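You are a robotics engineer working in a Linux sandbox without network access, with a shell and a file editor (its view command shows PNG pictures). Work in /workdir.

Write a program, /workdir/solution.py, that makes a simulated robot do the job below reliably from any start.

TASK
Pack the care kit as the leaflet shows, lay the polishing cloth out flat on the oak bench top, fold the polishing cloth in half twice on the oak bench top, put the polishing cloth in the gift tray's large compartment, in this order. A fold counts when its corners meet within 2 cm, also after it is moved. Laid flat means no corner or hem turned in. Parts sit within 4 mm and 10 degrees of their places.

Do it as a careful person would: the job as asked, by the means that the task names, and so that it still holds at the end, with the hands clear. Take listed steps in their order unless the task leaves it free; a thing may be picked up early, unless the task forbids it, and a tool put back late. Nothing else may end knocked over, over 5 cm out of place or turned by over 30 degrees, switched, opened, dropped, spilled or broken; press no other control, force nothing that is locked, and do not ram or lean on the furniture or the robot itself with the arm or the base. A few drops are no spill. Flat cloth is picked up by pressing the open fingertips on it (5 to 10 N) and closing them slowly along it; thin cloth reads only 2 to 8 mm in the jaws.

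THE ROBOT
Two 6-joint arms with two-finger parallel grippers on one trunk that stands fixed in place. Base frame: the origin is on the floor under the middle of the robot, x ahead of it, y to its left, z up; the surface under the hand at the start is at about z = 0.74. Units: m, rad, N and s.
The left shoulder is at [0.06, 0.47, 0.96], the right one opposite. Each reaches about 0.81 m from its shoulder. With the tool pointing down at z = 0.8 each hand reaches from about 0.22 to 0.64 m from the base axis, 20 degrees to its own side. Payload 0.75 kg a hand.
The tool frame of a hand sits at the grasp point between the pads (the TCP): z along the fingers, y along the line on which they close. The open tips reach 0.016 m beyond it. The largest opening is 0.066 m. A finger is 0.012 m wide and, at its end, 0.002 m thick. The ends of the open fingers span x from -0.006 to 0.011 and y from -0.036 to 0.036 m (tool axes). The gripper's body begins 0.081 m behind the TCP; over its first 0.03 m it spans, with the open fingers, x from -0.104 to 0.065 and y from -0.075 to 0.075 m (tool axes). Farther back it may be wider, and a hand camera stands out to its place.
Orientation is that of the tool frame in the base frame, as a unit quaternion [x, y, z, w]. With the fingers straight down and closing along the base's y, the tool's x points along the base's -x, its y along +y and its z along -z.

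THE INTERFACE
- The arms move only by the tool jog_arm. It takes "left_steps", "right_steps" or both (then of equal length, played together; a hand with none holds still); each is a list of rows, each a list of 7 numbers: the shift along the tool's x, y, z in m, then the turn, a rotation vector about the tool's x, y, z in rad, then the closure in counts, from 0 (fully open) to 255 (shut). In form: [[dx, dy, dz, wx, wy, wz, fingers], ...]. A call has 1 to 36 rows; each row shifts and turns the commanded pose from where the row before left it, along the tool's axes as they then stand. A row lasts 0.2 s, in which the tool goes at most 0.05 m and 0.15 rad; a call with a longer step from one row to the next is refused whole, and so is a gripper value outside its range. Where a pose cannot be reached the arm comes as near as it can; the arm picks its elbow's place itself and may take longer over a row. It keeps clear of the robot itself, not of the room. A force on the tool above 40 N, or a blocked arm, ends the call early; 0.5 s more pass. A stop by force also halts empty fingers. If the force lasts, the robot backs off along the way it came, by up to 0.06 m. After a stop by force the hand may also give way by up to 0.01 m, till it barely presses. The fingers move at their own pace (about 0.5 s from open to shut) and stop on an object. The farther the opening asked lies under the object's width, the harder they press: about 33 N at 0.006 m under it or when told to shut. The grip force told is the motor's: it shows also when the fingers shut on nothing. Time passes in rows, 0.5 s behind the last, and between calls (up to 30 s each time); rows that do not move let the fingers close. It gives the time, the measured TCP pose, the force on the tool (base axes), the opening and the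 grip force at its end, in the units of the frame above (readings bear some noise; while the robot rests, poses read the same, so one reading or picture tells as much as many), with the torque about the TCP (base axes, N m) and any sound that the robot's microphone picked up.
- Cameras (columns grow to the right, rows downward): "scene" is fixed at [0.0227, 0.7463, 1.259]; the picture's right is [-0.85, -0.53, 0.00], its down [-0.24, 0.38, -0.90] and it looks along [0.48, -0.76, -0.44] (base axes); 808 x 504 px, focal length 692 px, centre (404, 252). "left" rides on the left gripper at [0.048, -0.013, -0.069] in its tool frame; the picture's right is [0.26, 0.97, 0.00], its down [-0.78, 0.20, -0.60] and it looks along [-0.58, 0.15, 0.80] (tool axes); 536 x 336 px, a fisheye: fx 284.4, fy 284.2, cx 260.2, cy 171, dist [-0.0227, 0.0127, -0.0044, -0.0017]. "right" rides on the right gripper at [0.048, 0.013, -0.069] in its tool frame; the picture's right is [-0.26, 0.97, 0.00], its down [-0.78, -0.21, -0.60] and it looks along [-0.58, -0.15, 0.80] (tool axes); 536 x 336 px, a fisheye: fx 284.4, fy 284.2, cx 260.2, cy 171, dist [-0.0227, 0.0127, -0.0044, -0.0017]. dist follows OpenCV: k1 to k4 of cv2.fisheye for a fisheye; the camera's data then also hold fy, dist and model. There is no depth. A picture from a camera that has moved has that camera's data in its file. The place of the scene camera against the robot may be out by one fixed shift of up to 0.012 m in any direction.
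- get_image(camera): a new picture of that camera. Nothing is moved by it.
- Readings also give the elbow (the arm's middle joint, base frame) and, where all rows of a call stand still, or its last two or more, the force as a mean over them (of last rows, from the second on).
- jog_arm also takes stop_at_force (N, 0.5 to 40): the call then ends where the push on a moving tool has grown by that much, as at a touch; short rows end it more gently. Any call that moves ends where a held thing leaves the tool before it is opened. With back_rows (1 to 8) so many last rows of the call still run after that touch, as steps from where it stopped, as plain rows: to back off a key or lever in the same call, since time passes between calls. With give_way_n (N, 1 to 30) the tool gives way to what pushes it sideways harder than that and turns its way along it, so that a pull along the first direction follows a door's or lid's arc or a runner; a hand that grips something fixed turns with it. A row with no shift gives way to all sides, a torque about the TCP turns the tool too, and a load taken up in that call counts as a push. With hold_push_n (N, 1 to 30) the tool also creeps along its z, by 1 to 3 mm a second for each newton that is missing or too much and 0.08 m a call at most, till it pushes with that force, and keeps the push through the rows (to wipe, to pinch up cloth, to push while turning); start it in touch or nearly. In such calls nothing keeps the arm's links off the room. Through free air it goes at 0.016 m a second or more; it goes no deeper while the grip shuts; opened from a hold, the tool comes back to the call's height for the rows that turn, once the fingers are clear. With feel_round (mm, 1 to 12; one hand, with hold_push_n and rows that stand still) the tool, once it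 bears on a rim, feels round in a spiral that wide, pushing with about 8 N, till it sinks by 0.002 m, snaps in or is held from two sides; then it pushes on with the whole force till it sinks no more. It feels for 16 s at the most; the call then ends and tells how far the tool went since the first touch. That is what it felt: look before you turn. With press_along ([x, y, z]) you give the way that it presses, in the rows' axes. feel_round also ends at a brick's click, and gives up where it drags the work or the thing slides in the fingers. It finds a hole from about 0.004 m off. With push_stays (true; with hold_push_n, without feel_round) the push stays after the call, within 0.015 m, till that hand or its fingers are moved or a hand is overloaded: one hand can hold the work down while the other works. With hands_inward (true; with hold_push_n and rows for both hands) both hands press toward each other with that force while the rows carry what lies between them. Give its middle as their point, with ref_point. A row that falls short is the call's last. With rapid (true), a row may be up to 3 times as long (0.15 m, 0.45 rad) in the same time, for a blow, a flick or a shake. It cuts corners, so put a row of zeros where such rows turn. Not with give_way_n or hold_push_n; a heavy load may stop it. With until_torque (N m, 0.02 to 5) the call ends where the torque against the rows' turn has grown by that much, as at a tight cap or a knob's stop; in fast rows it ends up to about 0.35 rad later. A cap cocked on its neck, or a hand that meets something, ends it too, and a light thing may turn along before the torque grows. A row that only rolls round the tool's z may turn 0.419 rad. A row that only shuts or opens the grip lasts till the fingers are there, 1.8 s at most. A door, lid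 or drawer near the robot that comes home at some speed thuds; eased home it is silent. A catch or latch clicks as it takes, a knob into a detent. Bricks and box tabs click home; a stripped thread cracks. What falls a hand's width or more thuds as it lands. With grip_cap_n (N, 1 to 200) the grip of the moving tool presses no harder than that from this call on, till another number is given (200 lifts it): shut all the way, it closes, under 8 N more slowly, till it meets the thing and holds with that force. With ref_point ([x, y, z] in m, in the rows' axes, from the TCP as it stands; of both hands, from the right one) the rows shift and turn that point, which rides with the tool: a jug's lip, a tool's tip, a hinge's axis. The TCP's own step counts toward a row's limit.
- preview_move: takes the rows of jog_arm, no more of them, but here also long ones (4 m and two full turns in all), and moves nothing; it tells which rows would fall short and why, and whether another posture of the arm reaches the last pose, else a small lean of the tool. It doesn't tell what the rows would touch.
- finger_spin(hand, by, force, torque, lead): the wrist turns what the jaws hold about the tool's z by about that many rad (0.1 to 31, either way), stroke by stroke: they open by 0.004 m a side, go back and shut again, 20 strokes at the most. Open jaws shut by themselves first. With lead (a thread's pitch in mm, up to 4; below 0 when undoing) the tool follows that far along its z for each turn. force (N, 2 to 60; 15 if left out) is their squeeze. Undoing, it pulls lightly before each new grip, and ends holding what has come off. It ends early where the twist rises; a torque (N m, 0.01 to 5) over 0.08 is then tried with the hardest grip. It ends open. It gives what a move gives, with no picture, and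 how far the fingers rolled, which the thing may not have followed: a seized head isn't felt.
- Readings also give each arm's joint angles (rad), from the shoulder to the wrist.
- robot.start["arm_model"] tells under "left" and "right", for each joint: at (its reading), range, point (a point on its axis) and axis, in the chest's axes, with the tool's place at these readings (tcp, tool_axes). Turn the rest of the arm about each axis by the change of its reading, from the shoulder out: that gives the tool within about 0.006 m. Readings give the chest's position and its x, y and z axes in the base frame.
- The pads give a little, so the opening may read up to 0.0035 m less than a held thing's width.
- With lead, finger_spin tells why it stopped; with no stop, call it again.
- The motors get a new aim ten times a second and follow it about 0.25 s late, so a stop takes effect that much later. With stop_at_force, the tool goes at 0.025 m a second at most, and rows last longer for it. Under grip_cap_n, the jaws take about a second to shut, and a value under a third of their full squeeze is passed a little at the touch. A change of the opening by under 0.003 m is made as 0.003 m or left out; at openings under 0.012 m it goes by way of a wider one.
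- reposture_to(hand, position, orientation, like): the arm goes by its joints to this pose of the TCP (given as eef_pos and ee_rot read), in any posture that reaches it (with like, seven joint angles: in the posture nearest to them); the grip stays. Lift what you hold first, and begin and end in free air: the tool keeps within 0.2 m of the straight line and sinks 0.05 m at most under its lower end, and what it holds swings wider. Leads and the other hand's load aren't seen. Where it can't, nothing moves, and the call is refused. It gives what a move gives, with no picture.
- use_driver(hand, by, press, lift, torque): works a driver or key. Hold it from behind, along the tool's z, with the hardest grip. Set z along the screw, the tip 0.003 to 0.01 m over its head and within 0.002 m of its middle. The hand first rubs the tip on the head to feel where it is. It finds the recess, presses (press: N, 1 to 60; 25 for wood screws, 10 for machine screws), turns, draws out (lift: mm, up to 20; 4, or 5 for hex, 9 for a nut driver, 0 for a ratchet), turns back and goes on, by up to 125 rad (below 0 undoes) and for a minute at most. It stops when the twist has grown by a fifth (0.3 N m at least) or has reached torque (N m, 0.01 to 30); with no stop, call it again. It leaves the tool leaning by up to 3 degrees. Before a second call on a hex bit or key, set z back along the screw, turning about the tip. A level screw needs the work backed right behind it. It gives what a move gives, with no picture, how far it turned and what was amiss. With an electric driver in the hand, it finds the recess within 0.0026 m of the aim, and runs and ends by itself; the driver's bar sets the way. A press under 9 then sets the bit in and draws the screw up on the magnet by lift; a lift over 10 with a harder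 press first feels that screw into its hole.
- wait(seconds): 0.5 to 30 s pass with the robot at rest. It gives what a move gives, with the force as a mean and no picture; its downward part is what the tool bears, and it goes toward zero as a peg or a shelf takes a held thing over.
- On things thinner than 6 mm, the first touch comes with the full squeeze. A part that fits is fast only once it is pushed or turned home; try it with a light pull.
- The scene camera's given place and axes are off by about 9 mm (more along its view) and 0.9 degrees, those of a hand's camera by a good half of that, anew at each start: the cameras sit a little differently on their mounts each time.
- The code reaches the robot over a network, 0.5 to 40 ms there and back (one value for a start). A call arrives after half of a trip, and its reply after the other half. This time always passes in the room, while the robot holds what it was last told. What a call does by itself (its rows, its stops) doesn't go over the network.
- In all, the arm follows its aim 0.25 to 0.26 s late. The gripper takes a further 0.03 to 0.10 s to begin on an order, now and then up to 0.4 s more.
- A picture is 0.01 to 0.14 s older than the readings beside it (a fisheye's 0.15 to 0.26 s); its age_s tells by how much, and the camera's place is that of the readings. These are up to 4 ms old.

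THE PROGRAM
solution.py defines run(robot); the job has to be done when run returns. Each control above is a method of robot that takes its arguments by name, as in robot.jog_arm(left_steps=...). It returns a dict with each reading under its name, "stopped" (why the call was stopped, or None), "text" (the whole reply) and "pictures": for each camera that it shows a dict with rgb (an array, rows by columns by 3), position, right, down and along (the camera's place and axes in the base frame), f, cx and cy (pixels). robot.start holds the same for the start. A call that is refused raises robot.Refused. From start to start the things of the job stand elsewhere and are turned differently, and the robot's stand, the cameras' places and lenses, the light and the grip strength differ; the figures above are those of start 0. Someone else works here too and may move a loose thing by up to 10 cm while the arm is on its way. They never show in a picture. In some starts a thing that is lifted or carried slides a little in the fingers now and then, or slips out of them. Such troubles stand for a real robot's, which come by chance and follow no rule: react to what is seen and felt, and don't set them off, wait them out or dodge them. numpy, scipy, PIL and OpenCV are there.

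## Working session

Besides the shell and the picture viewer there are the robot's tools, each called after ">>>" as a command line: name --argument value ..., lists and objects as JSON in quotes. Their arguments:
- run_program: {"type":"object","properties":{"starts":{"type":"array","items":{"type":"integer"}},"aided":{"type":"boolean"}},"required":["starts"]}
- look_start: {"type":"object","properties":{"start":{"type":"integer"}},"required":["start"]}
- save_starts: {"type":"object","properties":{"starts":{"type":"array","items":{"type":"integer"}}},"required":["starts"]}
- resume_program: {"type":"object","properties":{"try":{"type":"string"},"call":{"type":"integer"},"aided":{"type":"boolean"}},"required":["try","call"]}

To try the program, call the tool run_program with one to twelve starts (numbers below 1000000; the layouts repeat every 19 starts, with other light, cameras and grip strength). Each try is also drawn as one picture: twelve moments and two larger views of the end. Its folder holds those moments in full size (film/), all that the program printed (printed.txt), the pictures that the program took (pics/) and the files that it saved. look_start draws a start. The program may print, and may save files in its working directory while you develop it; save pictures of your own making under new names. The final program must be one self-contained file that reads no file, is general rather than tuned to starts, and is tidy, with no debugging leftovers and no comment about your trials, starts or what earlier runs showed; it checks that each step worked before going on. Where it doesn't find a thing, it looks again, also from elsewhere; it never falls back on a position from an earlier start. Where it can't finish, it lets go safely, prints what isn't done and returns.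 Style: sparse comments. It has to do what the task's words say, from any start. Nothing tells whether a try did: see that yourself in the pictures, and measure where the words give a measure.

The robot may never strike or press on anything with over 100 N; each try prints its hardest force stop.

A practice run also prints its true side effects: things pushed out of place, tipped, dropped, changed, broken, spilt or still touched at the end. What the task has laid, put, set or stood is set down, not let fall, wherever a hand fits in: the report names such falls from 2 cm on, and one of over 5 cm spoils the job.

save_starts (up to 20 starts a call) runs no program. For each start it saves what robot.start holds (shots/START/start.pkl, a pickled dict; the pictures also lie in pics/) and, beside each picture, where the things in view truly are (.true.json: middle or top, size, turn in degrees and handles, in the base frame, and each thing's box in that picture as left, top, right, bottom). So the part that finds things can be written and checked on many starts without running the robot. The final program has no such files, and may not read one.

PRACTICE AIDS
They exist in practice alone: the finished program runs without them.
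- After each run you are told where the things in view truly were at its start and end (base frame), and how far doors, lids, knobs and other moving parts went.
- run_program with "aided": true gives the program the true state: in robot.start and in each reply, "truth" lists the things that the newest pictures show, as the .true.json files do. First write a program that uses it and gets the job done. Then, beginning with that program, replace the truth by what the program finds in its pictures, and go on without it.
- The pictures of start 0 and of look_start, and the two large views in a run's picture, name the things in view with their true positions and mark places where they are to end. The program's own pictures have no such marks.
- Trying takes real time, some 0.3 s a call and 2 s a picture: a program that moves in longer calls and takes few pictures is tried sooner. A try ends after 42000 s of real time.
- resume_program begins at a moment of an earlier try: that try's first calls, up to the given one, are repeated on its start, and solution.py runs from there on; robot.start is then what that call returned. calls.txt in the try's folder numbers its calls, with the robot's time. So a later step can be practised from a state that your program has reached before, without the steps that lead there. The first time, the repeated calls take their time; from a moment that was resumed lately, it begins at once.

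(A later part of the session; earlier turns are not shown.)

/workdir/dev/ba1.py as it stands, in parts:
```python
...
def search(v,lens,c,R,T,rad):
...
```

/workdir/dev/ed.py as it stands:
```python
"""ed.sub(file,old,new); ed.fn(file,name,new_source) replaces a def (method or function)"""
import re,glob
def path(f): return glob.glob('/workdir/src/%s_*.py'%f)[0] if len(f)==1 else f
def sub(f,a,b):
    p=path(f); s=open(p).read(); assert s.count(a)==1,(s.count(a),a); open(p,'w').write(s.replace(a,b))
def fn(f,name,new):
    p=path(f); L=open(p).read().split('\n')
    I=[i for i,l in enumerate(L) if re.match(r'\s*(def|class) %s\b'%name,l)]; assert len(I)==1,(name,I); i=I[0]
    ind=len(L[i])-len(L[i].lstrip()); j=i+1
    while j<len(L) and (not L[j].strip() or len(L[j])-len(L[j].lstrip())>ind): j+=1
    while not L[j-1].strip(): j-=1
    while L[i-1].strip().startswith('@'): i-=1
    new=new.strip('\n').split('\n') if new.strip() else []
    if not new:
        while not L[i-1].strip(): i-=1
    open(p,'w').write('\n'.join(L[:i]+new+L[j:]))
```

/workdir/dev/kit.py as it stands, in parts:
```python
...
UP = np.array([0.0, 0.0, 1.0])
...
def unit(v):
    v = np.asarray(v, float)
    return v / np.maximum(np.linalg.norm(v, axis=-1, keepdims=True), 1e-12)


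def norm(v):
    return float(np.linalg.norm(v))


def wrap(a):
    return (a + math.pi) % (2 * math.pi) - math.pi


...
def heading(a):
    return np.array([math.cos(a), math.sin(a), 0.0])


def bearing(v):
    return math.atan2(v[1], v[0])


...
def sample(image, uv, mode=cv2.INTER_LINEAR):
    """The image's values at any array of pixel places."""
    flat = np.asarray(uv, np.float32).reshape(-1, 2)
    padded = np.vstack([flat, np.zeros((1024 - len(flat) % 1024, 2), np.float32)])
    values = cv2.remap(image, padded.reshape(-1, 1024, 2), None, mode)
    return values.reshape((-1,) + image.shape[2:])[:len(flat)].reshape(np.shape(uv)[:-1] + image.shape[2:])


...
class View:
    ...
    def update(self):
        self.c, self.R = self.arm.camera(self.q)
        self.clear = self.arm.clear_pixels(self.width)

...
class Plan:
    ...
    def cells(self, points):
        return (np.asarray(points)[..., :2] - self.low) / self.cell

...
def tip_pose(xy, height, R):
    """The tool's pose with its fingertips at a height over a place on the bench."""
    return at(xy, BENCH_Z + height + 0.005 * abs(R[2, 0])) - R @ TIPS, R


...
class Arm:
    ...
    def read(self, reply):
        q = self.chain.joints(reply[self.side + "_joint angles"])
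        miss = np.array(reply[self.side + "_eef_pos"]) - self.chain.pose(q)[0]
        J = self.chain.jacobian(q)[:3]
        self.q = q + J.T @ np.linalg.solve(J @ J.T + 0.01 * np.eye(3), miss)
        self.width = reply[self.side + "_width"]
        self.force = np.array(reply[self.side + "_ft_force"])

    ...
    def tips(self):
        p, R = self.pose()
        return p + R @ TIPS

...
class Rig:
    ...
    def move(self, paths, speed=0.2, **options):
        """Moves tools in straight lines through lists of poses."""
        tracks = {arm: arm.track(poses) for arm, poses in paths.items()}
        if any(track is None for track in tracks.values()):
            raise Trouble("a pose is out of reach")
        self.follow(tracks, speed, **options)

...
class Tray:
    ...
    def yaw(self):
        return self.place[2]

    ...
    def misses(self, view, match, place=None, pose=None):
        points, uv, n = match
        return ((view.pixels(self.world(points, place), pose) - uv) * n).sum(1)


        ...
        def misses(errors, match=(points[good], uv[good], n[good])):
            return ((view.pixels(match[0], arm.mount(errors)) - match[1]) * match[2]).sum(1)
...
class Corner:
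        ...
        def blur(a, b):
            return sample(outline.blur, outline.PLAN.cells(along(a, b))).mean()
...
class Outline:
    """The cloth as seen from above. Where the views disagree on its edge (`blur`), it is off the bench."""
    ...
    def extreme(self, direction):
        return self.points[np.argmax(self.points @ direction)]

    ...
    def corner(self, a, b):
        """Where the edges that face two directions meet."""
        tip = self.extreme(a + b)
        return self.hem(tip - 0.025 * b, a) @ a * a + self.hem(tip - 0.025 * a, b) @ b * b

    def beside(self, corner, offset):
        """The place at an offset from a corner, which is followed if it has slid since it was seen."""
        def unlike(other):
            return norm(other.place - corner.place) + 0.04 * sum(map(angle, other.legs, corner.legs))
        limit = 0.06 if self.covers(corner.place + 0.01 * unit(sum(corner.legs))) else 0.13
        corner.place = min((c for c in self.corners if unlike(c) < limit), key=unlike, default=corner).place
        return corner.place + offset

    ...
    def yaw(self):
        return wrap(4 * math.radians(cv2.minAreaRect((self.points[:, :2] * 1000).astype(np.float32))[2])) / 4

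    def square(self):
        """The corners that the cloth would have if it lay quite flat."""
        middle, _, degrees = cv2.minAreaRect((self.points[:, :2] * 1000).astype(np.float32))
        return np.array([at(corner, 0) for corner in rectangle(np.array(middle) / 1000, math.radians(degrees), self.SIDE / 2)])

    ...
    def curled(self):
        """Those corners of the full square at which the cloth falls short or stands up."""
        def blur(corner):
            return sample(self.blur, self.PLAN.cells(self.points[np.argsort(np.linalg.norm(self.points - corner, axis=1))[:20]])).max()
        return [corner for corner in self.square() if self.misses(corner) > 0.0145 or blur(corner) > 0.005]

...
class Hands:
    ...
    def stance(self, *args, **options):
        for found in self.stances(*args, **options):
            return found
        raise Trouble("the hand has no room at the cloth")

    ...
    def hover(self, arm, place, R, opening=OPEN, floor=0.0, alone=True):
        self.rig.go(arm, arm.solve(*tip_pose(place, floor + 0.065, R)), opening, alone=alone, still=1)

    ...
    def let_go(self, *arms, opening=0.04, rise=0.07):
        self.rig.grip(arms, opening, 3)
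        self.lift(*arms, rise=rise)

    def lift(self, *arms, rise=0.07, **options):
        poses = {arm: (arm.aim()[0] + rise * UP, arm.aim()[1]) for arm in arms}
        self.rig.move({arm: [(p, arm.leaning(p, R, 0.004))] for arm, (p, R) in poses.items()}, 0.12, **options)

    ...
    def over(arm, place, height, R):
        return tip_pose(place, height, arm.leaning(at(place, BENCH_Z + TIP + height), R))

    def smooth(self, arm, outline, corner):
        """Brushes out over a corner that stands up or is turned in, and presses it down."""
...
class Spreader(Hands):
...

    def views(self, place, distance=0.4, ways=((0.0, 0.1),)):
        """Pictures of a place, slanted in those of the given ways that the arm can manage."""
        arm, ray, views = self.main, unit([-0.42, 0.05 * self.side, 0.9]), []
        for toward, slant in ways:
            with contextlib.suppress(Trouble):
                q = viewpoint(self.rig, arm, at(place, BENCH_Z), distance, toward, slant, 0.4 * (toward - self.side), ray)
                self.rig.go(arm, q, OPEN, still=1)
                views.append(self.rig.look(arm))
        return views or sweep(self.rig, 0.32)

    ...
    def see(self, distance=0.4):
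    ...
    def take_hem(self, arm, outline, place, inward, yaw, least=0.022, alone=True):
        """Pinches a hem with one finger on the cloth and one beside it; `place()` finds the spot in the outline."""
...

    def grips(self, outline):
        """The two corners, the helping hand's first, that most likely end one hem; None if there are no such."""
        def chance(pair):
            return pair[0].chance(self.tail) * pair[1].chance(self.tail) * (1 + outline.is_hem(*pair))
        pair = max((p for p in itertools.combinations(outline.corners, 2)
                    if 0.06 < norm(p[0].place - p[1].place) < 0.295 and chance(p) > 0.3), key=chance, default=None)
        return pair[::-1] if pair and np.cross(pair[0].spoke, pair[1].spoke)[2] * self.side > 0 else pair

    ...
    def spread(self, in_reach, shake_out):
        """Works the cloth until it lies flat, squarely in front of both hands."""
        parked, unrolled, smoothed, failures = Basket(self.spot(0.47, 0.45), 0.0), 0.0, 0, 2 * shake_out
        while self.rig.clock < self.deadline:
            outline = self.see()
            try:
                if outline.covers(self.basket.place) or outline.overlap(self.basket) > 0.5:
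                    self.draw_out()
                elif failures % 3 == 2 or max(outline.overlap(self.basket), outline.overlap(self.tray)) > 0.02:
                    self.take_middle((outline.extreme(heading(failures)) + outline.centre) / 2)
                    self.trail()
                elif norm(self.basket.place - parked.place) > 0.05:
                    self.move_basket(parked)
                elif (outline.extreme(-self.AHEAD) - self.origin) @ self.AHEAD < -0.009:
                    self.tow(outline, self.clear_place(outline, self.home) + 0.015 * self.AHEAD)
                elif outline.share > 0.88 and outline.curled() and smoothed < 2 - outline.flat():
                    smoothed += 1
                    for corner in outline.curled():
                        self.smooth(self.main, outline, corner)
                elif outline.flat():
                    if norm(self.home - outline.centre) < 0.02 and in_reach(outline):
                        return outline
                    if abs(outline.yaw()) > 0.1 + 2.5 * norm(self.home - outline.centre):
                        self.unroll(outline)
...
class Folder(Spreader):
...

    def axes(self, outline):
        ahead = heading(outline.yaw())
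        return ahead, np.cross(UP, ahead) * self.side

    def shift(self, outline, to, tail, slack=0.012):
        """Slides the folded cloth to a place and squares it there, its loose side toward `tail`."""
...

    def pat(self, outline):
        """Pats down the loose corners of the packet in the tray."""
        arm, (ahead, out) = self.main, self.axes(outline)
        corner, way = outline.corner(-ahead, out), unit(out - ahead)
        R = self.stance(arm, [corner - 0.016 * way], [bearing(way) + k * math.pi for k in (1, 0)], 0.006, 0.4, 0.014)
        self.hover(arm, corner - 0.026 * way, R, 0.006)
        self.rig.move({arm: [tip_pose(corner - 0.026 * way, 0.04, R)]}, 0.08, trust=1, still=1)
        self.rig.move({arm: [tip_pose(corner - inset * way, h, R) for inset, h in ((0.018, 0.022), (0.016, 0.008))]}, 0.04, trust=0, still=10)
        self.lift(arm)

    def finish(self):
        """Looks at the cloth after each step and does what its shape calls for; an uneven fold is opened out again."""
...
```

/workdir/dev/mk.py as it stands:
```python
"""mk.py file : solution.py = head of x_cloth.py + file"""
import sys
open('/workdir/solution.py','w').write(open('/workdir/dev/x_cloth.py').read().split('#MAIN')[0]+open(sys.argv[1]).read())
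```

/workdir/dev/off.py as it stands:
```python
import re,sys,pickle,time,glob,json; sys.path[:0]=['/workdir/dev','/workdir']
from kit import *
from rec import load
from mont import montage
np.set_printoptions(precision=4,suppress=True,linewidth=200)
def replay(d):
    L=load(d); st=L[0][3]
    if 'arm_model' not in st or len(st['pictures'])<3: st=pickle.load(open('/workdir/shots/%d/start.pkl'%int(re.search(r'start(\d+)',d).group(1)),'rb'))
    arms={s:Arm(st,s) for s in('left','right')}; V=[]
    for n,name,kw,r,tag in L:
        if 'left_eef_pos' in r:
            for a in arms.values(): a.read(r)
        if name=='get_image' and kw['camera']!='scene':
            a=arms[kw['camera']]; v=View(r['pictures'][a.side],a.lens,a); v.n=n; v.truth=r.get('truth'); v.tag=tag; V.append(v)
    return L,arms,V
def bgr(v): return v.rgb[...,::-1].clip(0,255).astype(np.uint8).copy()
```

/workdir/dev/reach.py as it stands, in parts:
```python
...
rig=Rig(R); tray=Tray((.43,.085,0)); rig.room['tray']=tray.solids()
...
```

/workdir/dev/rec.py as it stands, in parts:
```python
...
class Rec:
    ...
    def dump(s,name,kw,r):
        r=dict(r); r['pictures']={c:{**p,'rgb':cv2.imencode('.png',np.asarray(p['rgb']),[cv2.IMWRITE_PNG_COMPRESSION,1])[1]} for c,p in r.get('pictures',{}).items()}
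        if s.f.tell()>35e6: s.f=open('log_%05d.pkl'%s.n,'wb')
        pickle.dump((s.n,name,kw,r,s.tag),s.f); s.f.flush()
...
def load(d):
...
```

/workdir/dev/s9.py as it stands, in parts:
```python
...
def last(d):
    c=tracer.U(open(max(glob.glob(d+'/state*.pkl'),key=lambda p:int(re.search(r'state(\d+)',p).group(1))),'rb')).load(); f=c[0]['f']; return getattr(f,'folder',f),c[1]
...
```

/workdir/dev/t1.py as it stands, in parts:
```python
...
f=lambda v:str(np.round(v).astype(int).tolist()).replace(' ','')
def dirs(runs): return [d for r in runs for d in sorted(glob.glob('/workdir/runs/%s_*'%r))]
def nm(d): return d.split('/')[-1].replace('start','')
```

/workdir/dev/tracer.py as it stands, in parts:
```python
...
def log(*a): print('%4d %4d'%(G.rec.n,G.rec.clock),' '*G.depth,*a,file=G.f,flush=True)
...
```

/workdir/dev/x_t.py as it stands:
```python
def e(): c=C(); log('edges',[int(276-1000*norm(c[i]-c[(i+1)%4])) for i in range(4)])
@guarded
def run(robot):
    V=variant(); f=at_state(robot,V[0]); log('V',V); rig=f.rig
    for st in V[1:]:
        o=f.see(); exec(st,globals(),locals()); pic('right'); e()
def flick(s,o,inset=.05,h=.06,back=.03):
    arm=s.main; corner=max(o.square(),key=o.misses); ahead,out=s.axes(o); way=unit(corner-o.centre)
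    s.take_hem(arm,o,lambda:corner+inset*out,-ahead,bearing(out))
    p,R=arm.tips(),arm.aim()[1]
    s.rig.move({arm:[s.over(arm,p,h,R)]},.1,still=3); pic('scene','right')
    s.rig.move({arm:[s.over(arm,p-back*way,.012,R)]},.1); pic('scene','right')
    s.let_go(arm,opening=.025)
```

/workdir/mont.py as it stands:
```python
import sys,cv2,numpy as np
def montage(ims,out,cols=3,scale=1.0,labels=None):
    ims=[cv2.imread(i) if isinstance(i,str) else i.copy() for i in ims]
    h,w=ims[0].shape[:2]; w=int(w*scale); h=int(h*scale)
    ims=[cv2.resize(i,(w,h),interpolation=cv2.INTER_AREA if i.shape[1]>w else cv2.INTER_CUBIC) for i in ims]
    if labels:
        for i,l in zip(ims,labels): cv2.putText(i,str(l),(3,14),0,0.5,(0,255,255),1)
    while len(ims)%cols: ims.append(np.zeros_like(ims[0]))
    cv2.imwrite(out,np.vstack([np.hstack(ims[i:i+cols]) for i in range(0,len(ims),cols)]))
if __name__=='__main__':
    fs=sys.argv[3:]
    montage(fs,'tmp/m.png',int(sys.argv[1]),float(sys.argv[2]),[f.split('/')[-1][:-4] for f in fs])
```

View /workdir/tmp/m.png

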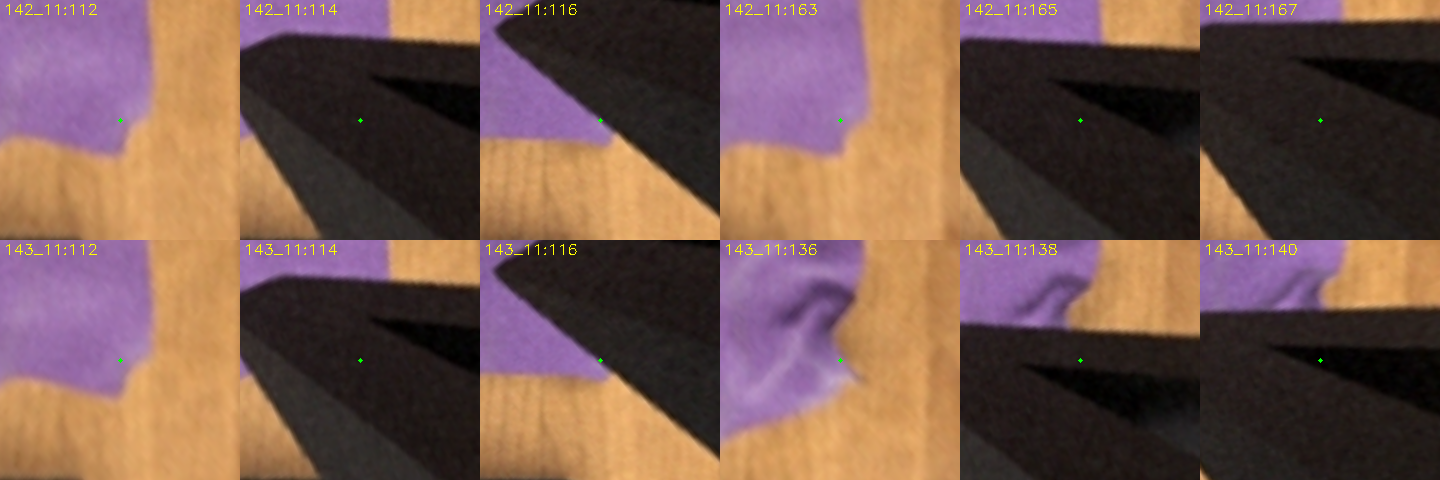

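```bash
cd /workdir/dev; echo 0 > ../tmp/n; cat > ../tmp/v <<'EOF'
[('141','flick(f,o,.05,.06,0)','f.smooth(f.main,o,max(o.square(),key=o.misses))','0'),('141','flick(f,o,.075,.07,0.01)','f.smooth(f.main,o,max(o.square(),key=o.misses))','0')]
EOF
python3 mk.py x_t.py
```

```text
(no output)
```

>>> resume_program --try "141_start11" --call 110 --aided true

```text
start 11: the program ran to its end; ended at 285 s after 47 calls; force stops 0; side effects: care basket was pushed out of place; picture: runs/144_start11/film.png
truly, at the start (base frame, m): silver dip jar middle [0.448, 0.317, 0.768], turned -91.0 degrees; gem wash bottle middle [0.508, 0.237, 0.786], turned 137.0 degrees; rouge stick middle [0.498, 0.298, 0.78], turned -154.0 degrees; polish stick middle [0.386, 0.204, 0.771], turned -105.0 degrees; buffing block middle [0.285, 0.256, 0.768], turned -104.0 degrees; polishing cloth middle [0.662, -0.487, 0.759], its own corners [[0.778, -0.434, 0.781], [0.604, -0.381, 0.745], [0.543, -0.529, 0.745], [0.72, -0.572, 0.747]], 41% lying open; oak bench top top [0.645, 0.085, 0.74], turned -90.0 degrees; gift tray's large compartment top [0.395, 0.085, 0.745], turned -90.0 degrees; care goods board middle [0.448, 0.265, 0.744], turned -88.0 degrees; gift tray middle [0.43, 0.085, 0.753], turned -90.0 degrees
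truly, at the end (base frame, m): silver dip jar middle [0.448, 0.317, 0.768], turned -91.0 degrees; gem wash bottle middle [0.508, 0.237, 0.786], turned 137.0 degrees; rouge stick middle [0.498, 0.298, 0.78], turned -154.0 degrees; polish stick middle [0.386, 0.204, 0.771], turned -105.0 degrees; buffing block middle [0.285, 0.256, 0.768], turned -104.0 degrees; polishing cloth middle [0.46, -0.209, 0.742], its own corners [[0.61, -0.345, 0.741], [0.596, -0.07, 0.741], [0.317, -0.084, 0.746], [0.331, -0.352, 0.747]], 100% lying open; oak bench top top [0.645, 0.085, 0.74], turned -90.0 degrees; gift tray's large compartment top [0.395, 0.085, 0.745], turned -90.0 degrees; care goods board middle [0.448, 0.265, 0.744], turned -88.0 degrees; gift tray middle [0.43, 0.085, 0.753], turned -90.0 degrees; teal t-shirt middle [0.627, 0.631, 0.766], its own corners (two of the hem, then the upper outer ends) [[0.604, 0.686, 0.746], [0.65, 0.66, 0.742], [0.593, 0.621, 0.741], [0.773, 0.632, 0.747]], the middle of its top edge [0.665, 0.591, 0.742], 20% lying open
```

>>> resume_program --try "141_start11" --call 110 --aided true

```text
start 11: the program ran to its end; ended at 294 s after 54 calls; force stops 0; side effects: care basket was pushed out of place; picture: runs/145_start11/film.png
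truly, at the start (base frame, m): silver dip jar middle [0.448, 0.317, 0.768], turned -91.0 degrees; gem wash bottle middle [0.508, 0.237, 0.786], turned 137.0 degrees; rouge stick middle [0.498, 0.298, 0.78], turned -154.0 degrees; polish stick middle [0.386, 0.204, 0.771], turned -105.0 degrees; buffing block middle [0.285, 0.256, 0.768], turned -104.0 degrees; polishing cloth middle [0.662, -0.487, 0.759], its own corners [[0.778, -0.434, 0.781], [0.604, -0.381, 0.745], [0.543, -0.529, 0.745], [0.72, -0.572, 0.747]], 41% lying open; oak bench top top [0.645, 0.085, 0.74], turned -90.0 degrees; gift tray's large compartment top [0.395, 0.085, 0.745], turned -90.0 degrees; care goods board middle [0.448, 0.265, 0.744], turned -88.0 degrees; gift tray middle [0.43, 0.085, 0.753], turned -90.0 degrees
truly, at the end (base frame, m): silver dip jar middle [0.448, 0.317, 0.768], turned -91.0 degrees; gem wash bottle middle [0.508, 0.237, 0.786], turned 137.0 degrees; rouge stick middle [0.498, 0.298, 0.78], turned -154.0 degrees; polish stick middle [0.386, 0.204, 0.771], turned -105.0 degrees; buffing block middle [0.285, 0.256, 0.768], turned -104.0 degrees; polishing cloth middle [0.486, -0.184, 0.742], its own corners [[0.63, -0.325, 0.741], [0.614, -0.064, 0.741], [0.35, -0.052, 0.745], [0.352, -0.321, 0.747]], 99% lying open; oak bench top top [0.645, 0.085, 0.74], turned -90.0 degrees; gift tray's large compartment top [0.395, 0.085, 0.745], turned -90.0 degrees; care goods board middle [0.448, 0.265, 0.744], turned -88.0 degrees; gift tray middle [0.43, 0.085, 0.753], turned -90.0 degrees; teal t-shirt middle [0.627, 0.631, 0.766], its own corners (two of the hem, then the upper outer ends) [[0.604, 0.686, 0.746], [0.65, 0.66, 0.742], [0.593, 0.621, 0.741], [0.773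, 0.632, 0.747]], the middle of its top edge [0.665, 0.591, 0.742], 20% lying open
```

```bash
cd /workdir/runs; for d in 144_* 145_*; do echo $d; cut -c1-170 $d/log.txt; done; cd ../dev; for r in 144 145; do python3 z2.py 6 1 .06 'see@:1:0,see@:2:0' ${r}_11; cp ../tmp/m.png ../tmp/m$r.png; done; python3 -c "
import cv2,numpy as np
cv2.imwrite('/workdir/tmp/m.png',np.hstack([cv2.imread('/workdir/tmp/m%d.png'%r)[:,:480] for r in (144,145)]))"
```

```text
144_start11
 110    0  V ('141', 'flick(f,o,.05,.06,0)', 'f.smooth(f.main,o,max(o.square(),key=o.misses))', '0')
 118  232  see@110  share 0.93 c[458, -214] short 21  w14.0/65.8 [[609,-347,1],[574,-85,1],[315,-88,5],[330,-354,7]] 0.99
 125  243   pinch right True 1.4 [-3, 25, -6]
 125  243  take_hem@118 right  w14.0/1.4 [[610,-346,1],[570,-90,1],[317,-86,5],[330,-353,7]] 0.98
 128  245  pic [323, 423, 275] [566, -117, 39] [[610,-345,1],[584,-95,15],[317,-86,5],[330,-353,7]] 0.97
 131  246  pic [323, 423, 275] [569, -114, 10] [[610,-345,1],[590,-89,1],[317,-86,5],[330,-353,7]] 0.98
 134  249  pic [323, 423, 275] [570, -115, 73] [[610,-345,1],[588,-78,1],[317,-86,5],[330,-353,7]] 0.98
 134  249  edges [8, 4, 8, -4]
 142  263  see@134  share 0.93 c[457, -213] short 17  w14.0/66.1 [[610,-345,1],[588,-78,1],[317,-86,5],[330,-353,7]] 0.98
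 147  273  smooth@142 right  w14.0/11.5 [[610,-345,1],[596,-70,1],[317,-84,6],[331,-352,7]] 1.00
 148  273  pic [323, 423, 275] [584, -76, 66] [[610,-345,1],[596,-70,1],[317,-84,6],[331,-352,7]] 1.00
 148  273  edges [0, -3, 7, -3]
 156  284  see@148  share 0.95 c[460, -210] short 12  w14.0/66.1 [[610,-345,1],[596,-70,1],[317,-84,6],[331,-352,7]] 1.00
 157  284  pic [323, 423, 275] [303, -97, 307] [[610,-345,1],[596,-70,1],[317,-84,6],[331,-352,7]] 1.00
 157  284  edges [0, -3, 7, -3]
145_start11
 110    0  V ('141', 'flick(f,o,.075,.07,0.01)', 'f.smooth(f.main,o,max(o.square(),key=o.misses))', '0')
 118  232  see@110  share 0.93 c[458, -214] short 20  w14.0/65.8 [[609,-347,1],[574,-85,1],[315,-88,5],[330,-354,7]] 0.99
 125  243   pinch right False 0.0 [9, 50, -4]
 134  253   pinch right True 2.5 [17, 45, -4]
 134  253  take_hem@118 right  w14.0/2.5 [[619,-336,1],[584,-98,1],[329,-78,5],[338,-347,7]] 0.94
 137  255  pic [323, 423, 275] [560, -145, 48] [[619,-335,1],[571,-111,25],[329,-78,5],[338,-347,7]] 0.92
 140  257  pic [323, 423, 275] [559, -149, 13] [[619,-335,1],[580,-113,1],[329,-78,5],[338,-347,7]] 0.93
 143  260  pic [323, 423, 275] [556, -152, 72] [[619,-335,1],[586,-104,1],[329,-78,5],[338,-347,7]] 0.95
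 143  260  edges [42, 17, 6, -5]
 151  274  see@143  share 0.90 c[462, -209] short 36  w14.0/66.1 [[619,-335,1],[586,-104,1],[329,-78,5],[338,-347,7]] 0.95
 156  285  smooth@151 right  w14.0/12.3 [[630,-325,1],[614,-64,1],[350,-52,5],[352,-321,7]] 0.99
 157  285  pic [323, 423, 275] [587, -67, 64] [[630,-325,1],[614,-64,1],[350,-52,5],[352,-321,7]] 0.99
 157  285  edges [14, 11, 6, -2]
 163  294  see@157  share 0.94 c[485, -185] short 17  w14.0/65.8 [[630,-325,1],[614,-64,1],[350,-52,5],[352,-321,7]] 0.99
 164  294  pic [323, 423, 275] [384, -114, 283] [[630,-325,1],[614,-64,1],[350,-52,5],[352,-321,7]] 0.99
 164  294  edges [14, 11, 6, -2]
```

View /workdir/tmp/m.png

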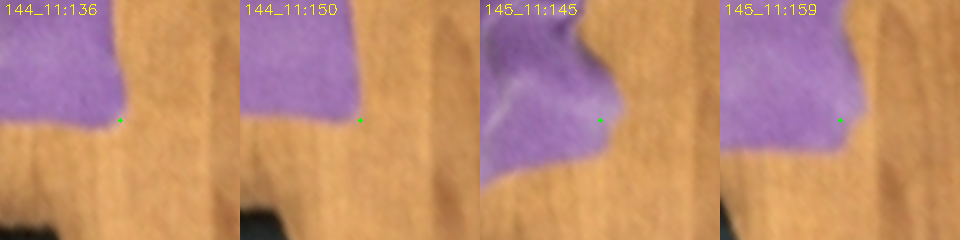

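```bash
cd /workdir/dev; grep -n "lay@\|see@\|smooth@" ../runs/116_start9/log.txt | head -12 | cut -c1-150; echo 0 > ../tmp/n; cat > ../tmp/v <<'EOF'
[(r,'flick(f,o,.047,.06,0)','f.smooth(f.main,o,o.square()[np.argmax(o.square()@[1,1,0])])') for r in ('127','117')]
EOF
python3 mk.py x_t.py
```

```text
2:  11   18    see@4  share 0.43 c[502, -323] short 75  w66.1/66.1 [[581,-223,41],[402,-250,5],[410,-410,5],[589,-373,7]] 0.40
9:  44   99    see@38  share 0.28 c[426, -207] short 129  w66.1/65.8 [[421,-191,1],[365,-102,1],[379,-300,1],[499,-293,1]] 0.32
13:  65  144    see@59  share 0.29 c[426, -205] short 126  w66.1/66.1 [[421,-191,1],[365,-102,1],[379,-300,1],[499,-293,1]] 0.32
15:  76  167     see@70  share 0.29 c[395, -153] short 122  w66.1/66.1 [[407,-154,1],[503,-102,1],[305,-94,1],[294,-217,1]] 0.32
20: 103  222      see@96  share 0.89 c[359, -218] short 31  w30.5/66.1 [[507,-346,1],[456,-88,1],[226,-88,-1],[227,-353,4]] 0.94
22: 108  232     lay@92   w30.5/12.0 [[601,-347,1],[559,-86,1],[322,-80,1],[323,-346,4]] 0.95
24: 114  240    see@108  share 0.90 c[456, -212] short 33  w30.5/66.1 [[601,-347,1],[559,-86,1],[322,-80,1],[323,-346,4]] 0.95
25: 119  251    smooth@114 right  w30.5/11.8 [[611,-334,1],[585,-70,1],[325,-73,1],[334,-340,4]] 1.00
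26: 124  261    smooth@119 right  w30.5/11.8 [[608,-329,1],[584,-69,1],[318,-63,3],[330,-337,4]] 0.98
27: 130  270    see@124  share 0.94 c[462, -194] short 20  w30.5/65.8 [[608,-329,1],[584,-69,1],[318,-63,3],[330,-337,4]] 0.98
28: 135  280    smooth@130 right  w30.5/12.0 [[636,-301,1],[612,-37,1],[348,-35,3],[358,-306,4]] 1.00
29: 141  289    see@135  share 0.95 c[491, -163] short 18  w30.5/66.1 [[636,-301,1],[612,-37,1],[348,-35,3],[358,-306,4]] 1.00
```

>>> resume_program --try "127_start2" --call 111 --aided true

```text
start 2: the program ran to its end; ended at 272 s after 36 calls; force stops 0; side effects: care basket was pushed out of place; picture: runs/146_start2/film.png
truly, at the start (base frame, m): silver dip jar middle [0.404, 0.24, 0.772], turned 163.0 degrees; gem wash bottle middle [0.562, 0.265, 0.786], turned -90.0 degrees; rouge stick middle [0.507, 0.265, 0.78], turned -90.0 degrees; polish stick middle [0.352, 0.351, 0.75], turned -180.0 degrees; buffing block middle [0.305, 0.242, 0.771], turned -4.0 degrees; polishing cloth middle [0.484, -0.341, 0.759], its own corners [[0.559, -0.238, 0.781], [0.382, -0.275, 0.745], [0.4, -0.434, 0.745], [0.576, -0.387, 0.747]], 41% lying open; oak bench top top [0.645, 0.085, 0.74], turned -90.0 degrees; gift tray's large compartment top [0.396, 0.085, 0.745], turned -90.0 degrees; gift tray middle [0.43, 0.085, 0.753], turned -90.0 degrees; care goods board middle [0.44, 0.265, 0.744], turned -90.0 degrees; small basket middle [0.48, -0.34, 0.77], turned -84.0 degrees
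truly, at the end (base frame, m): silver dip jar middle [0.404, 0.24, 0.772], turned 163.0 degrees; gem wash bottle middle [0.562, 0.265, 0.786], turned -90.0 degrees; rouge stick middle [0.507, 0.265, 0.78], turned -90.0 degrees; polish stick middle [0.352, 0.351, 0.75], turned -180.0 degrees; buffing block middle [0.305, 0.242, 0.771], turned -4.0 degrees; polishing cloth middle [0.464, -0.202, 0.742], its own corners [[0.607, -0.343, 0.741], [0.602, -0.066, 0.741], [0.335, -0.069, 0.741], [0.33, -0.339, 0.751]], 97% lying open; oak bench top top [0.645, 0.085, 0.74], turned -90.0 degrees; gift tray's large compartment top [0.396, 0.085, 0.745], turned -90.0 degrees; gift tray middle [0.43, 0.085, 0.753], turned -90.0 degrees; care kit leaflet middle [0.791, 0.133, 0.873], turned -92.0 degrees; care goods board middle [0.44, 0.265, 0.744], turned -90.0 degrees; small basket middle [0.719, -0.478, 0.77], turned -90.0 degrees; teal t-shirt middle [0.627, 0.63, 0.766], its own corners (two of the hem, then the upper outer ends) [[0.604, 0.685, 0.746], [0.651, 0.66, 0.742], [0.593, 0.621, 0.741], [0.773, 0.632, 0.747]], the middle of its top edge [0.665, 0.591, 0.742], 20% lying open
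```

>>> resume_program --try "117_start18" --call 111 --aided true

```text
start 18: the program ran to its end; ended at 281 s after 38 calls; force stops 0; side effects: care basket was pushed out of place; picture: runs/147_start18/film.png
truly, at the start (base frame, m): silver dip jar middle [0.404, 0.25, 0.772], turned -83.0 degrees; gem wash bottle middle [0.462, 0.25, 0.786], turned 39.0 degrees; rouge stick middle [0.344, 0.35, 0.75], turned -1.0 degrees; polish stick middle [0.411, 0.314, 0.772], turned 106.0 degrees; buffing block middle [0.3, 0.213, 0.764], turned 91.0 degrees; polishing cloth middle [0.632, -0.434, 0.759], its own corners [[0.709, -0.332, 0.781], [0.531, -0.367, 0.745], [0.547, -0.526, 0.745], [0.723, -0.481, 0.747]], 41% lying open; oak bench top top [0.645, 0.085, 0.74], turned -90.0 degrees; gift tray's large compartment top [0.396, 0.085, 0.745], turned -90.0 degrees; care goods board middle [0.44, 0.265, 0.744], turned -90.0 degrees; gift tray middle [0.43, 0.085, 0.753], turned -90.0 degrees
truly, at the end (base frame, m): silver dip jar middle [0.404, 0.25, 0.772], turned -83.0 degrees; gem wash bottle middle [0.462, 0.25, 0.786], turned 39.0 degrees; rouge stick middle [0.344, 0.35, 0.75], turned -1.0 degrees; polish stick middle [0.411, 0.314, 0.772], turned 106.0 degrees; buffing block middle [0.3, 0.213, 0.764], turned 91.0 degrees; polishing cloth middle [0.503, -0.175, 0.742], its own corners [[0.643, -0.319, 0.741], [0.633, -0.057, 0.741], [0.374, -0.041, 0.741], [0.364, -0.309, 0.746]], 99% lying open; oak bench top top [0.645, 0.085, 0.74], turned -90.0 degrees; gift tray's large compartment top [0.396, 0.085, 0.745], turned -90.0 degrees; gift tray middle [0.43, 0.085, 0.753], turned -90.0 degrees; care kit leaflet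 middle [0.777, 0.204, 0.873], turned -95.0 degrees; care goods board middle [0.44, 0.265, 0.744], turned -90.0 degrees; small basket middle [0.72, -0.478, 0.77], turned -91.0 degrees; teal t-shirt middle [0.627, 0.63, 0.766], its own corners (two of the hem, then the upper outer ends) [[0.604, 0.685, 0.746], [0.651, 0.66, 0.742], [0.593, 0.621, 0.741], [0.773, 0.632, 0.747]], the middle of its top edge [0.665, 0.591, 0.742], 20% lying open
```

```bash
cd /workdir/runs; for d in 146_* 147_*; do echo $d; cut -c1-170 $d/log.txt; done
```

```text
146_start2
 111    0  V ('127', 'flick(f,o,.047,.06,0)', 'f.smooth(f.main,o,o.square()[np.argmax(o.square()@[1,1,0])])')
 119  233  see@111  share 0.89 c[459, -215] short 23  w30.4/65.9 [[600,-354,1],[578,-95,1],[335,-74,1],[324,-343,10]] 0.95
 126  244   pinch right True 2.0 [11, 30, -5]
 126  244  take_hem@119 right  w30.4/2.0 [[602,-353,1],[590,-91,2],[339,-70,1],[325,-341,11]] 0.94
 129  246  pic [323, 423, 273] [572, -123, 40] [[602,-351,1],[581,-93,35],[339,-70,1],[325,-341,11]] 0.92
 132  247  pic [323, 423, 273] [575, -119, 8] [[603,-350,1],[585,-90,3],[339,-70,1],[326,-341,11]] 0.94
 135  250  pic [323, 423, 273] [576, -121, 74] [[604,-348,1],[593,-78,1],[339,-70,1],[326,-341,11]] 0.94
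 135  250  edges [5, 21, 4, -2]
 141  261  see@135  share 0.89 c[460, -213] short 23  w30.4/65.5 [[604,-348,1],[593,-78,1],[339,-70,1],[326,-341,11]] 0.94
 146  272  smooth@141 right  w30.4/11.7 [[608,-344,1],[603,-67,1],[336,-70,1],[331,-340,11]] 0.97
 147  272  pic [323, 423, 273] [594, -82, 65] [[608,-344,1],[603,-67,1],[336,-70,1],[331,-340,11]] 0.97
 147  272  edges [-1, 8, 5, -1]
147_start18
 111    0  V ('117', 'flick(f,o,.047,.06,0)', 'f.smooth(f.main,o,o.square()[np.argmax(o.square()@[1,1,0])])')
 119  239  see@111  share 0.93 c[470, -208] short 19  w30.2/65.9 [[609,-350,1],[593,-87,1],[336,-76,2],[331,-342,6]] 0.98
 126  250   pinch right True 2.1 [9, 19, -1]
 126  250  take_hem@119 right  w30.2/2.1 [[616,-342,1],[600,-91,7],[347,-67,1],[337,-336,6]] 0.96
 129  252  pic [326, 423, 271] [586, -113, 42] [[616,-342,1],[596,-91,44],[347,-67,1],[337,-336,6]] 0.95
 132  253  pic [326, 423, 271] [588, -110, 10] [[617,-341,1],[602,-92,11],[347,-66,1],[337,-336,6]] 0.96
 135  256  pic [326, 423, 271] [586, -108, 74] [[617,-341,1],[607,-86,1],[347,-66,1],[337,-336,6]] 0.98
 135  256  edges [20, 15, 5, -4]
 143  271  see@135  share 0.93 c[475, -201] short 18  w30.2/66.0 [[617,-341,1],[607,-86,1],[347,-66,1],[337,-336,6]] 0.98
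 148  280  smooth@143 right  w30.2/11.4 [[643,-316,1],[633,-54,1],[374,-38,1],[364,-306,6]] 0.99
 149  280  pic [326, 423, 271] [605, -68, 64] [[643,-316,1],[633,-54,1],[374,-38,1],[364,-306,6]] 0.99
 149  280  edges [13, 16, 7, -3]
```

```bash
cd /workdir/dev; python3 z2.py 6 1 .06 'see@:0:0,see@:1:0' 146_2 147_18; python3 - <<'EOF'
import cv2,numpy as np,glob
a=cv2.imread('/workdir/tmp/m.png')[:,:960]
fs=[sorted(glob.glob('/workdir/runs/%s/pics/*right.png'%r))[k] for r in ('146_start2','147_start18') for k in (-1,)]
b=np.hstack([cv2.resize(cv2.imread(f),(480,301)) for f in fs])
cv2.imwrite('/workdir/tmp/m.png',np.vstack([a,b]))
EOF
```

```text
(no output)
```

View /workdir/tmp/m.png

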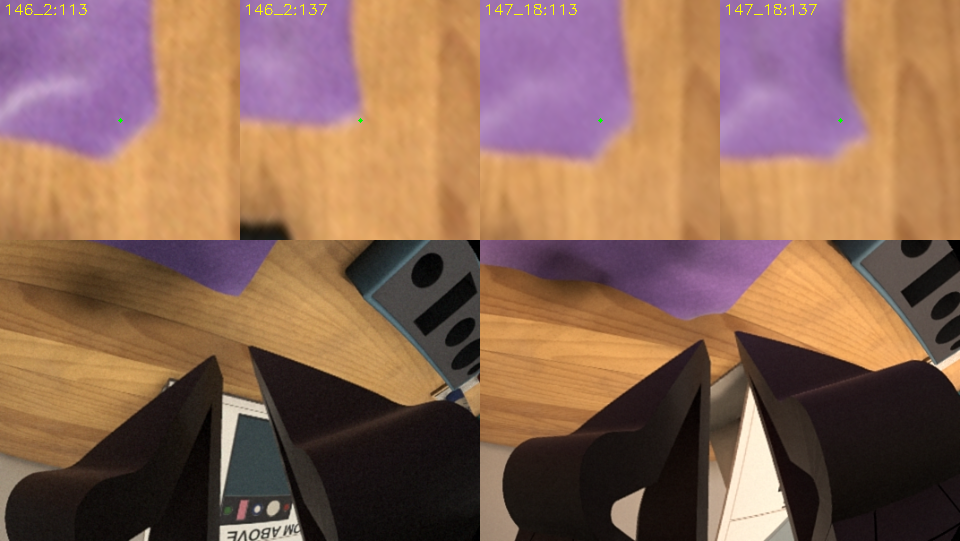

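```bash
cd /workdir/dev; cat d1.py; cat off.py | head -60; cat s9.py | head -12; ls ../tmp/fold | wc -l; df -h /workdir | tail -1
```

```text
"""d1.py RUNS: cache fold views (see + close) with truth into tmp/fold/"""
from off import *
import t1,os
from s9 import last
os.makedirs('/workdir/tmp/fold',exist_ok=True)
def slim(v):
    v.update(); v=copy.copy(v); v.arm=None; v.truth=None; v.rgb=v.rgb.astype(np.float16); return v
for d in t1.dirs(sys.argv[1:]):
    lines=open(d+'/log.txt').read().split('\n'); I=[i for i,l in enumerate(lines) if re.search(r' (F1|F2|IN) ',l) and ' see@' in lines[i-1]]
    if not I: continue
    try: f,off=last(d); L,arms,V=replay(d)
    except Exception as e: print(d,e); continue
    for x in f.rig.arms: arms[x.side].errors=x.errors
    for i in I:
        l=lines[i-1]; n1,n0=int(l.split()[0]),int(re.search(r'see@(\d+)',l).group(1)); t=lines[i].split()[2]
        c=np.array(eval(re.search(r'\[\[.*\]\]',l).group(0)))/1000
        pickle.dump(dict(views=[slim(v) for v in V if n0<v.n<=n1],close=[slim(v) for v in V if n1<v.n<=n1+9 and v.tag=='close'+t],c=c),open('/workdir/tmp/fold/%s_%s_%d.pkl'%(t,t1.nm(d),n1),'wb'))
import re,sys,pickle,time,glob,json; sys.path[:0]=['/workdir/dev','/workdir']
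from kit import *
from rec import load
from mont import montage
np.set_printoptions(precision=4,suppress=True,linewidth=200)
def replay(d):
    L=load(d); st=L[0][3]
    if 'arm_model' not in st or len(st['pictures'])<3: st=pickle.load(open('/workdir/shots/%d/start.pkl'%int(re.search(r'start(\d+)',d).group(1)),'rb'))
    arms={s:Arm(st,s) for s in('left','right')}; V=[]
    for n,name,kw,r,tag in L:
        if 'left_eef_pos' in r:
            for a in arms.values(): a.read(r)
        if name=='get_image' and kw['camera']!='scene':
            a=arms[kw['camera']]; v=View(r['pictures'][a.side],a.lens,a); v.n=n; v.truth=r.get('truth'); v.tag=tag; V.append(v)
    return L,arms,V
def bgr(v): return v.rgb[...,::-1].clip(0,255).astype(np.uint8).copy()
from off import *
import tracer
from tracer import mm
def last(d):
    c=tracer.U(open(max(glob.glob(d+'/state*.pkl'),key=lambda p:int(re.search(r'state(\d+)',p).group(1))),'rb')).load(); f=c[0]['f']; return getattr(f,'folder',f),c[1]
def corners(r,off):
    t=[t for t in r.get('truth') or [] if t['name']=='polishing cloth']; return (np.array(t[0]['own_corners'])+off-[0,0,.74])*1000 if t else None
if __name__=='__main__':
  print('per hand: miss at touch (own frame), drift in gather | asym at 2cm, 9cm (x, z), hanging, final')
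  for d in sorted(sum((glob.glob('/workdir/runs/%s_*'%r) for r in sys.argv[1:]),[])):
    lines=open(d+'/log.txt').read().split('\n'); g=lambda p:[l for l in lines if p in l and 'RAISED' not in l]
    if not g('first_fold@'): continue
284
/dev/vda        252G   17G   66G  20% /
```

```bash
cd /workdir/dev; cat > n1.py <<'EOF'
"""n1.py RUNS: cache outlines (points, blur along points) of nearly flat states into tmp/flat/"""
from off import *
import t1,os
from s9 import last
os.makedirs('/workdir/tmp/flat',exist_ok=True)
for d in t1.dirs(sys.argv[1:]):
    lines=[l for l in open(d+'/log.txt').read().split('\n') if ' see@' in l and 'share' in l and float(l.split('share')[1].split()[0])>.88]
    if not lines: continue
    try: f,off=last(d); L,arms,V=replay(d)
    except Exception as e: print(d,e); continue
    for x in f.rig.arms: arms[x.side].errors=x.errors
    for l in lines:
        n1,n0=int(l.split()[0]),int(re.search(r'see@(\d+)',l).group(1)); c=np.array(eval(re.search(r'\[\[.*\]\]',l).group(0)))/1000
        vs=[v for v in V if n0<v.n<=n1]
        for v in vs: v.update()
        o=Outline(vs); o.blur=o.blur.astype(np.float16)
        pickle.dump(dict(o=o,c=c,inlay=len(l.split('see@')[0])>14),open('/workdir/tmp/flat/%s_%d.pkl'%(t1.nm(d),n1),'wb'))
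EOF
time (python3 n1.py 115 116 141 & python3 n1.py 117 127 143 144 145 146 147; wait); ls ../tmp/flat | wc -l
```

```text
226
real	0m52.746s
user	1m18.846s
sys	0m3.330s
```

```bash
cd /workdir/dev; cat > n2.py <<'EOF'
from off import *
rows=[]
for p in sorted(glob.glob('/workdir/tmp/flat/*'),key=lambda p:[int(x) for x in re.findall(r'\d+',p)]):
    D=pickle.load(open(p,'rb')); o,c=D['o'],D['c']; o.blur=o.blur.astype(np.float32)
    if D['inlay']: continue
    A=heading(o.yaw()); B=np.cross(UP,A)
    for sa,sb in itertools.product((1,-1),(1,-1)):
        a,b=sa*A,sb*B; tip=o.extreme(a+b); k=np.argmax(c@(a+b)); v=o.corner(a,b)
        e=[276-1000*norm(c[k]-c[(k+s)%4]) for s in (1,-1)]
        bl=sample(o.blur,o.PLAN.cells(o.points[np.argsort(np.linalg.norm(o.points-v,axis=1))[:20]])).max()
        sq=o.square(); sq=sq[np.argmax(sq@(a+b))]
        rows.append((p.split('/')[-1][:-4],k,sa,1000*(v-tip)@unit(a+b),1000*(tip-c[k])@unit(a+b),*e,1000*c[k][2],1000*bl,1000*o.misses(sq)))
for k in (1,-1):
    x=np.array([r[3] for r in rows if r[2]==k]); print(k,np.histogram(x,np.arange(-2,20,1))[0])
print('name k far blunt inside e1 e2 z blur miss')
for r in rows:
    if r[3]>6.5 or (r[4]>6 and r[7]<3): print(r[0],*['%d'%round(x) for x in r[1:]],end=' | ')
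EOF
python3 n2.py
```

```text
1 [53 31 53 24 81 19 11  0  0  2  2  5  3  2  6  0  1  0  0  0  0]
-1 [18 40 83 32 71 32 36 14  5  9  2  1  3  1  2  1  0  0  1  0  0]
name k far blunt inside e1 e2 z blur miss
115_109_730 3 1 9 9 16 15 15 5 22 | 115_109_730 1 -1 11 -10 13 16 16 3 32 | 115_109_753 1 -1 13 -10 15 16 23 4 33 | 115_109_764 1 -1 8 -9 14 14 17 2 30 | 115_109_775 1 -1 12 -11 18 16 21 3 35 | 115_109_786 1 -1 9 -9 14 15 16 2 32 | 115_109_854 1 -1 16 -13 9 19 9 4 36 | 115_109_867 1 -1 8 -8 10 23 7 5 30 | 115_109_878 1 -1 12 -11 16 18 19 2 34 | 115_114_404 2 -1 8 -4 16 4 13 3 20 | 115_115_462 2 -1 7 -2 4 -3 2 3 12 | 115_115_462 3 -1 7 0 6 4 1 2 13 | 115_117_533 2 -1 7 0 13 7 18 8 17 | 115_117_544 2 -1 7 -1 13 4 18 14 14 | 115_117_550 2 -1 11 -1 13 4 18 13 15 | 116_3_119 2 -1 8 -5 14 3 12 3 19 | 116_6_120 2 -1 11 -4 17 8 17 2 23 | 116_9_114 1 1 12 8 39 12 1 2 33 | 116_9_130 1 1 8 6 10 15 1 2 20 | 116_9_141 1 1 8 6 12 11 1 2 19 | 116_9_152 1 1 11 7 15 11 1 2 19 | 116_9_163 1 1 8 7 11 13 1 2 18 | 117_3_109 2 -1 8 -7 11 4 10 4 20 | 117_16_134 2 -1 11 -2 20 1 13 2 16 | 117_18_111 1 1 13 8 19 13 1 2 19 | 117_18_129 1 1 11 11 11 18 1 2 17 | 117_18_140 1 1 11 9 12 19 1 2 18 | 127_2_111 1 1 13 8 32 16 1 3 24 | 127_2_122 1 1 9 5 18 13 1 2 17 | 127_2_133 1 1 8 9 15 19 1 2 15 | 127_18_111 2 -1 8 -5 22 2 15 4 24 | 141_3_112 2 -1 8 -6 12 0 11 3 18 | 141_11_110 1 1 11 6 17 12 1 8 20 | 143_11_118 1 1 9 6 17 12 1 6 20 | 143_11_142 1 1 13 6 13 47 1 2 42 | 144_11_118 1 1 11 6 17 12 1 6 21 | 145_11_118 1 1 10 6 17 12 1 6 20 | 145_11_151 1 1 13 9 18 43 1 2 37 | 145_11_163 1 1 10 5 12 15 1 2 17 | 146_2_119 1 1 15 8 32 16 1 3 24 | 147_18_119 1 1 12 8 19 13 1 2 19 | 147_18_143 1 1 4 9 15 21 1 3 18 | 
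```

```bash
cd /workdir/dev; python3 - <<'EOF'
from ed import *
sub('m','''    def axes(self, outline):
        ahead = heading(outline.yaw())
        return ahead, np.cross(UP, ahead) * self.side

''','')
sub('l','''    def views(self, place,''','''    def axes(self, outline):
        ahead = heading(outline.yaw())
        return ahead, np.cross(UP, ahead) * self.side

    def views(self, place,''')
sub('k','''    def beside(self,''','''    def blunt(self, a, b):
        """Whether the corner between two edges lacks its tip."""
        return (self.corner(a, b) - self.extreme(a + b)) @ unit(a + b) > 0.0065

    def beside(self,''')
sub('l','''    def grips(self, outline):''','''    def pluck(self, outline, way, inset):
        """Lifts the far hem beside a corner whose tip is tucked under, so that the tip springs out."""
        arm, ahead = self.main, self.axes(outline)[0]
        corner = outline.corner(ahead, way)
        self.take_hem(arm, outline, lambda: corner - inset * way, -ahead, bearing(ahead) + self.side * math.pi / 2)
        for pose in [self.over(arm, arm.tips(), height, arm.aim()[1]) for height in (0.06, 0.012)]:
            self.rig.move({arm: [pose]}, 0.1, still=2)
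        self.let_go(arm, opening=0.025)
        self.smooth(arm, outline, corner)

    def grips(self, outline):''')
sub('l','''        while self.rig.clock < self.deadline:
            outline = self.see()
            try:
''','''        insets = [0.044, 0.055, 0.049]
        while self.rig.clock < self.deadline:
            outline = self.see()
            ahead, out = self.axes(outline)
            try:
                tucked = [way for way in (-out, out) if outline.share > 0.88 and outline.blunt(ahead, way)]
''')
sub('l','''                elif outline.share > 0.88 and outline.curled()''','''                elif tucked and insets:
                    self.pluck(outline, tucked[0], insets.pop())
                elif outline.share > 0.88 and outline.curled()''')
sub('m','''    def pat(self, outline):
        """Pats down the loose corners of the packet in the tray."""
        arm, (ahead, out) = self.main, self.axes(outline)
        corner, way = outline.corner(-ahead, out), unit(out - ahead)
        R = self.stance(arm, [corner - 0.016 * way], [bearing(way) + k * math.pi for k in (1, 0)], 0.006, 0.4, 0.014)
        self.hover(arm, corner - 0.026 * way, R, 0.006)
        self.rig.move({arm: [tip_pose(corner - 0.026 * way, 0.04, R)]}, 0.08, trust=1, still=1)
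        self.rig.move({arm: [tip_pose(corner - inset * way, h, R) for inset, h in ((0.018, 0.022), (0.016, 0.008))]}, 0.04, trust=0, still=10)
        self.lift(arm)
''','''    def pat(self, outline):
        """Pats down the loose corners of the packet."""
        arm, floor, edges = self.main, self.floor(outline.centre), [way * np.sign(way @ self.tail) for way in self.axes(outline)]
        corner, way = outline.corner(*edges), unit(sum(edges))
        R = self.stance(arm, [corner - 0.016 * way], [wrap(2 * bearing(way)) / 2], 0.006, 0.4, 3 * floor)
        self.hover(arm, corner - 0.026 * way, R, 0.006)
        self.rig.move({arm: [tip_pose(corner - 0.026 * way, floor + 0.035, R)]}, 0.08, trust=1, still=1)
        self.rig.move({arm: [tip_pose(corner - inset * way, floor + height, R) for inset, height in ((0.018, 0.017), (0.016, 0.003))]},
                      0.04, trust=0, still=10)
        self.lift(arm)
''')
EOF
grep -n "def downward" -A8 ../src/*.py; grep -h " pat@\| F2 \| IN " ../runs/127_start{0,1,3,4}/log.txt | cut -c1-140
```

```text
../src/a_geom.py:77:def downward(yaw, lean=0.0, toward=None):
../src/a_geom.py-78-    """Fingers down, camera looking along yaw, the fingers leant to point toward a bearing."""
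../src/a_geom.py-79-    toward = yaw if toward is None else toward
../src/a_geom.py-80-    return rot(np.cross(heading(toward), UP) * lean) @ rz(yaw) @ np.diag([-1.0, 1.0, -1.0])
../src/a_geom.py-81-
../src/a_geom.py-82-
../src/a_geom.py-83-def blend(R0, R1, share):
../src/a_geom.py-84-    return R0 @ rot(rotvec(R0.T @ R1) * share)
../src/a_geom.py-85-
 208  416   F2 [[0, 7, 1], [8, 4, 13], [7, 5, 15]] 9 17
 237  468   IN [[8, 3, 1], [4, -8, 8], [3, -5, 16]] 12 18
 241  478   pat@237   w17.8/6.2 [[339,15,6],[341,8,16],[341,6,11],[346,17,7]] 0.26
 247  488   IN [[7, 2, 1], [2, -9, 5], [2, -7, 10]] 12 14
 203  407   F2 [[0, 0, 2], [2, -2, 3], [-4, -5, 5]] 7 8
 232  460   IN [[1, 0, 2], [-2, 4, 4], [-5, 6, 6]] 8 10
 236  469   pat@232   w18.4/5.5 [[316,9,6],[310,14,12],[313,12,10],[316,8,8]] 0.26
 242  480   IN [[0, -1, 2], [-3, 3, 4], [-6, 5, 6]] 8 10
 194  379   F2 [[3, 6, 2], [6, 8, 2], [1, 5, 10]] 10 11
 223  432   IN [[10, -6, 2], [4, -3, 3], [5, -4, 6]] 12 12
 227  442   pat@223   w18.3/6.1 [[320,15,6],[323,10,12],[324,12,9],[329,9,8]] 0.26
 233  449   IN [[9, -6, 2], [4, -3, 3], [3, -5, 6]] 11 11grep: ../runs/127_start0/log.txt: No such file or directory
```

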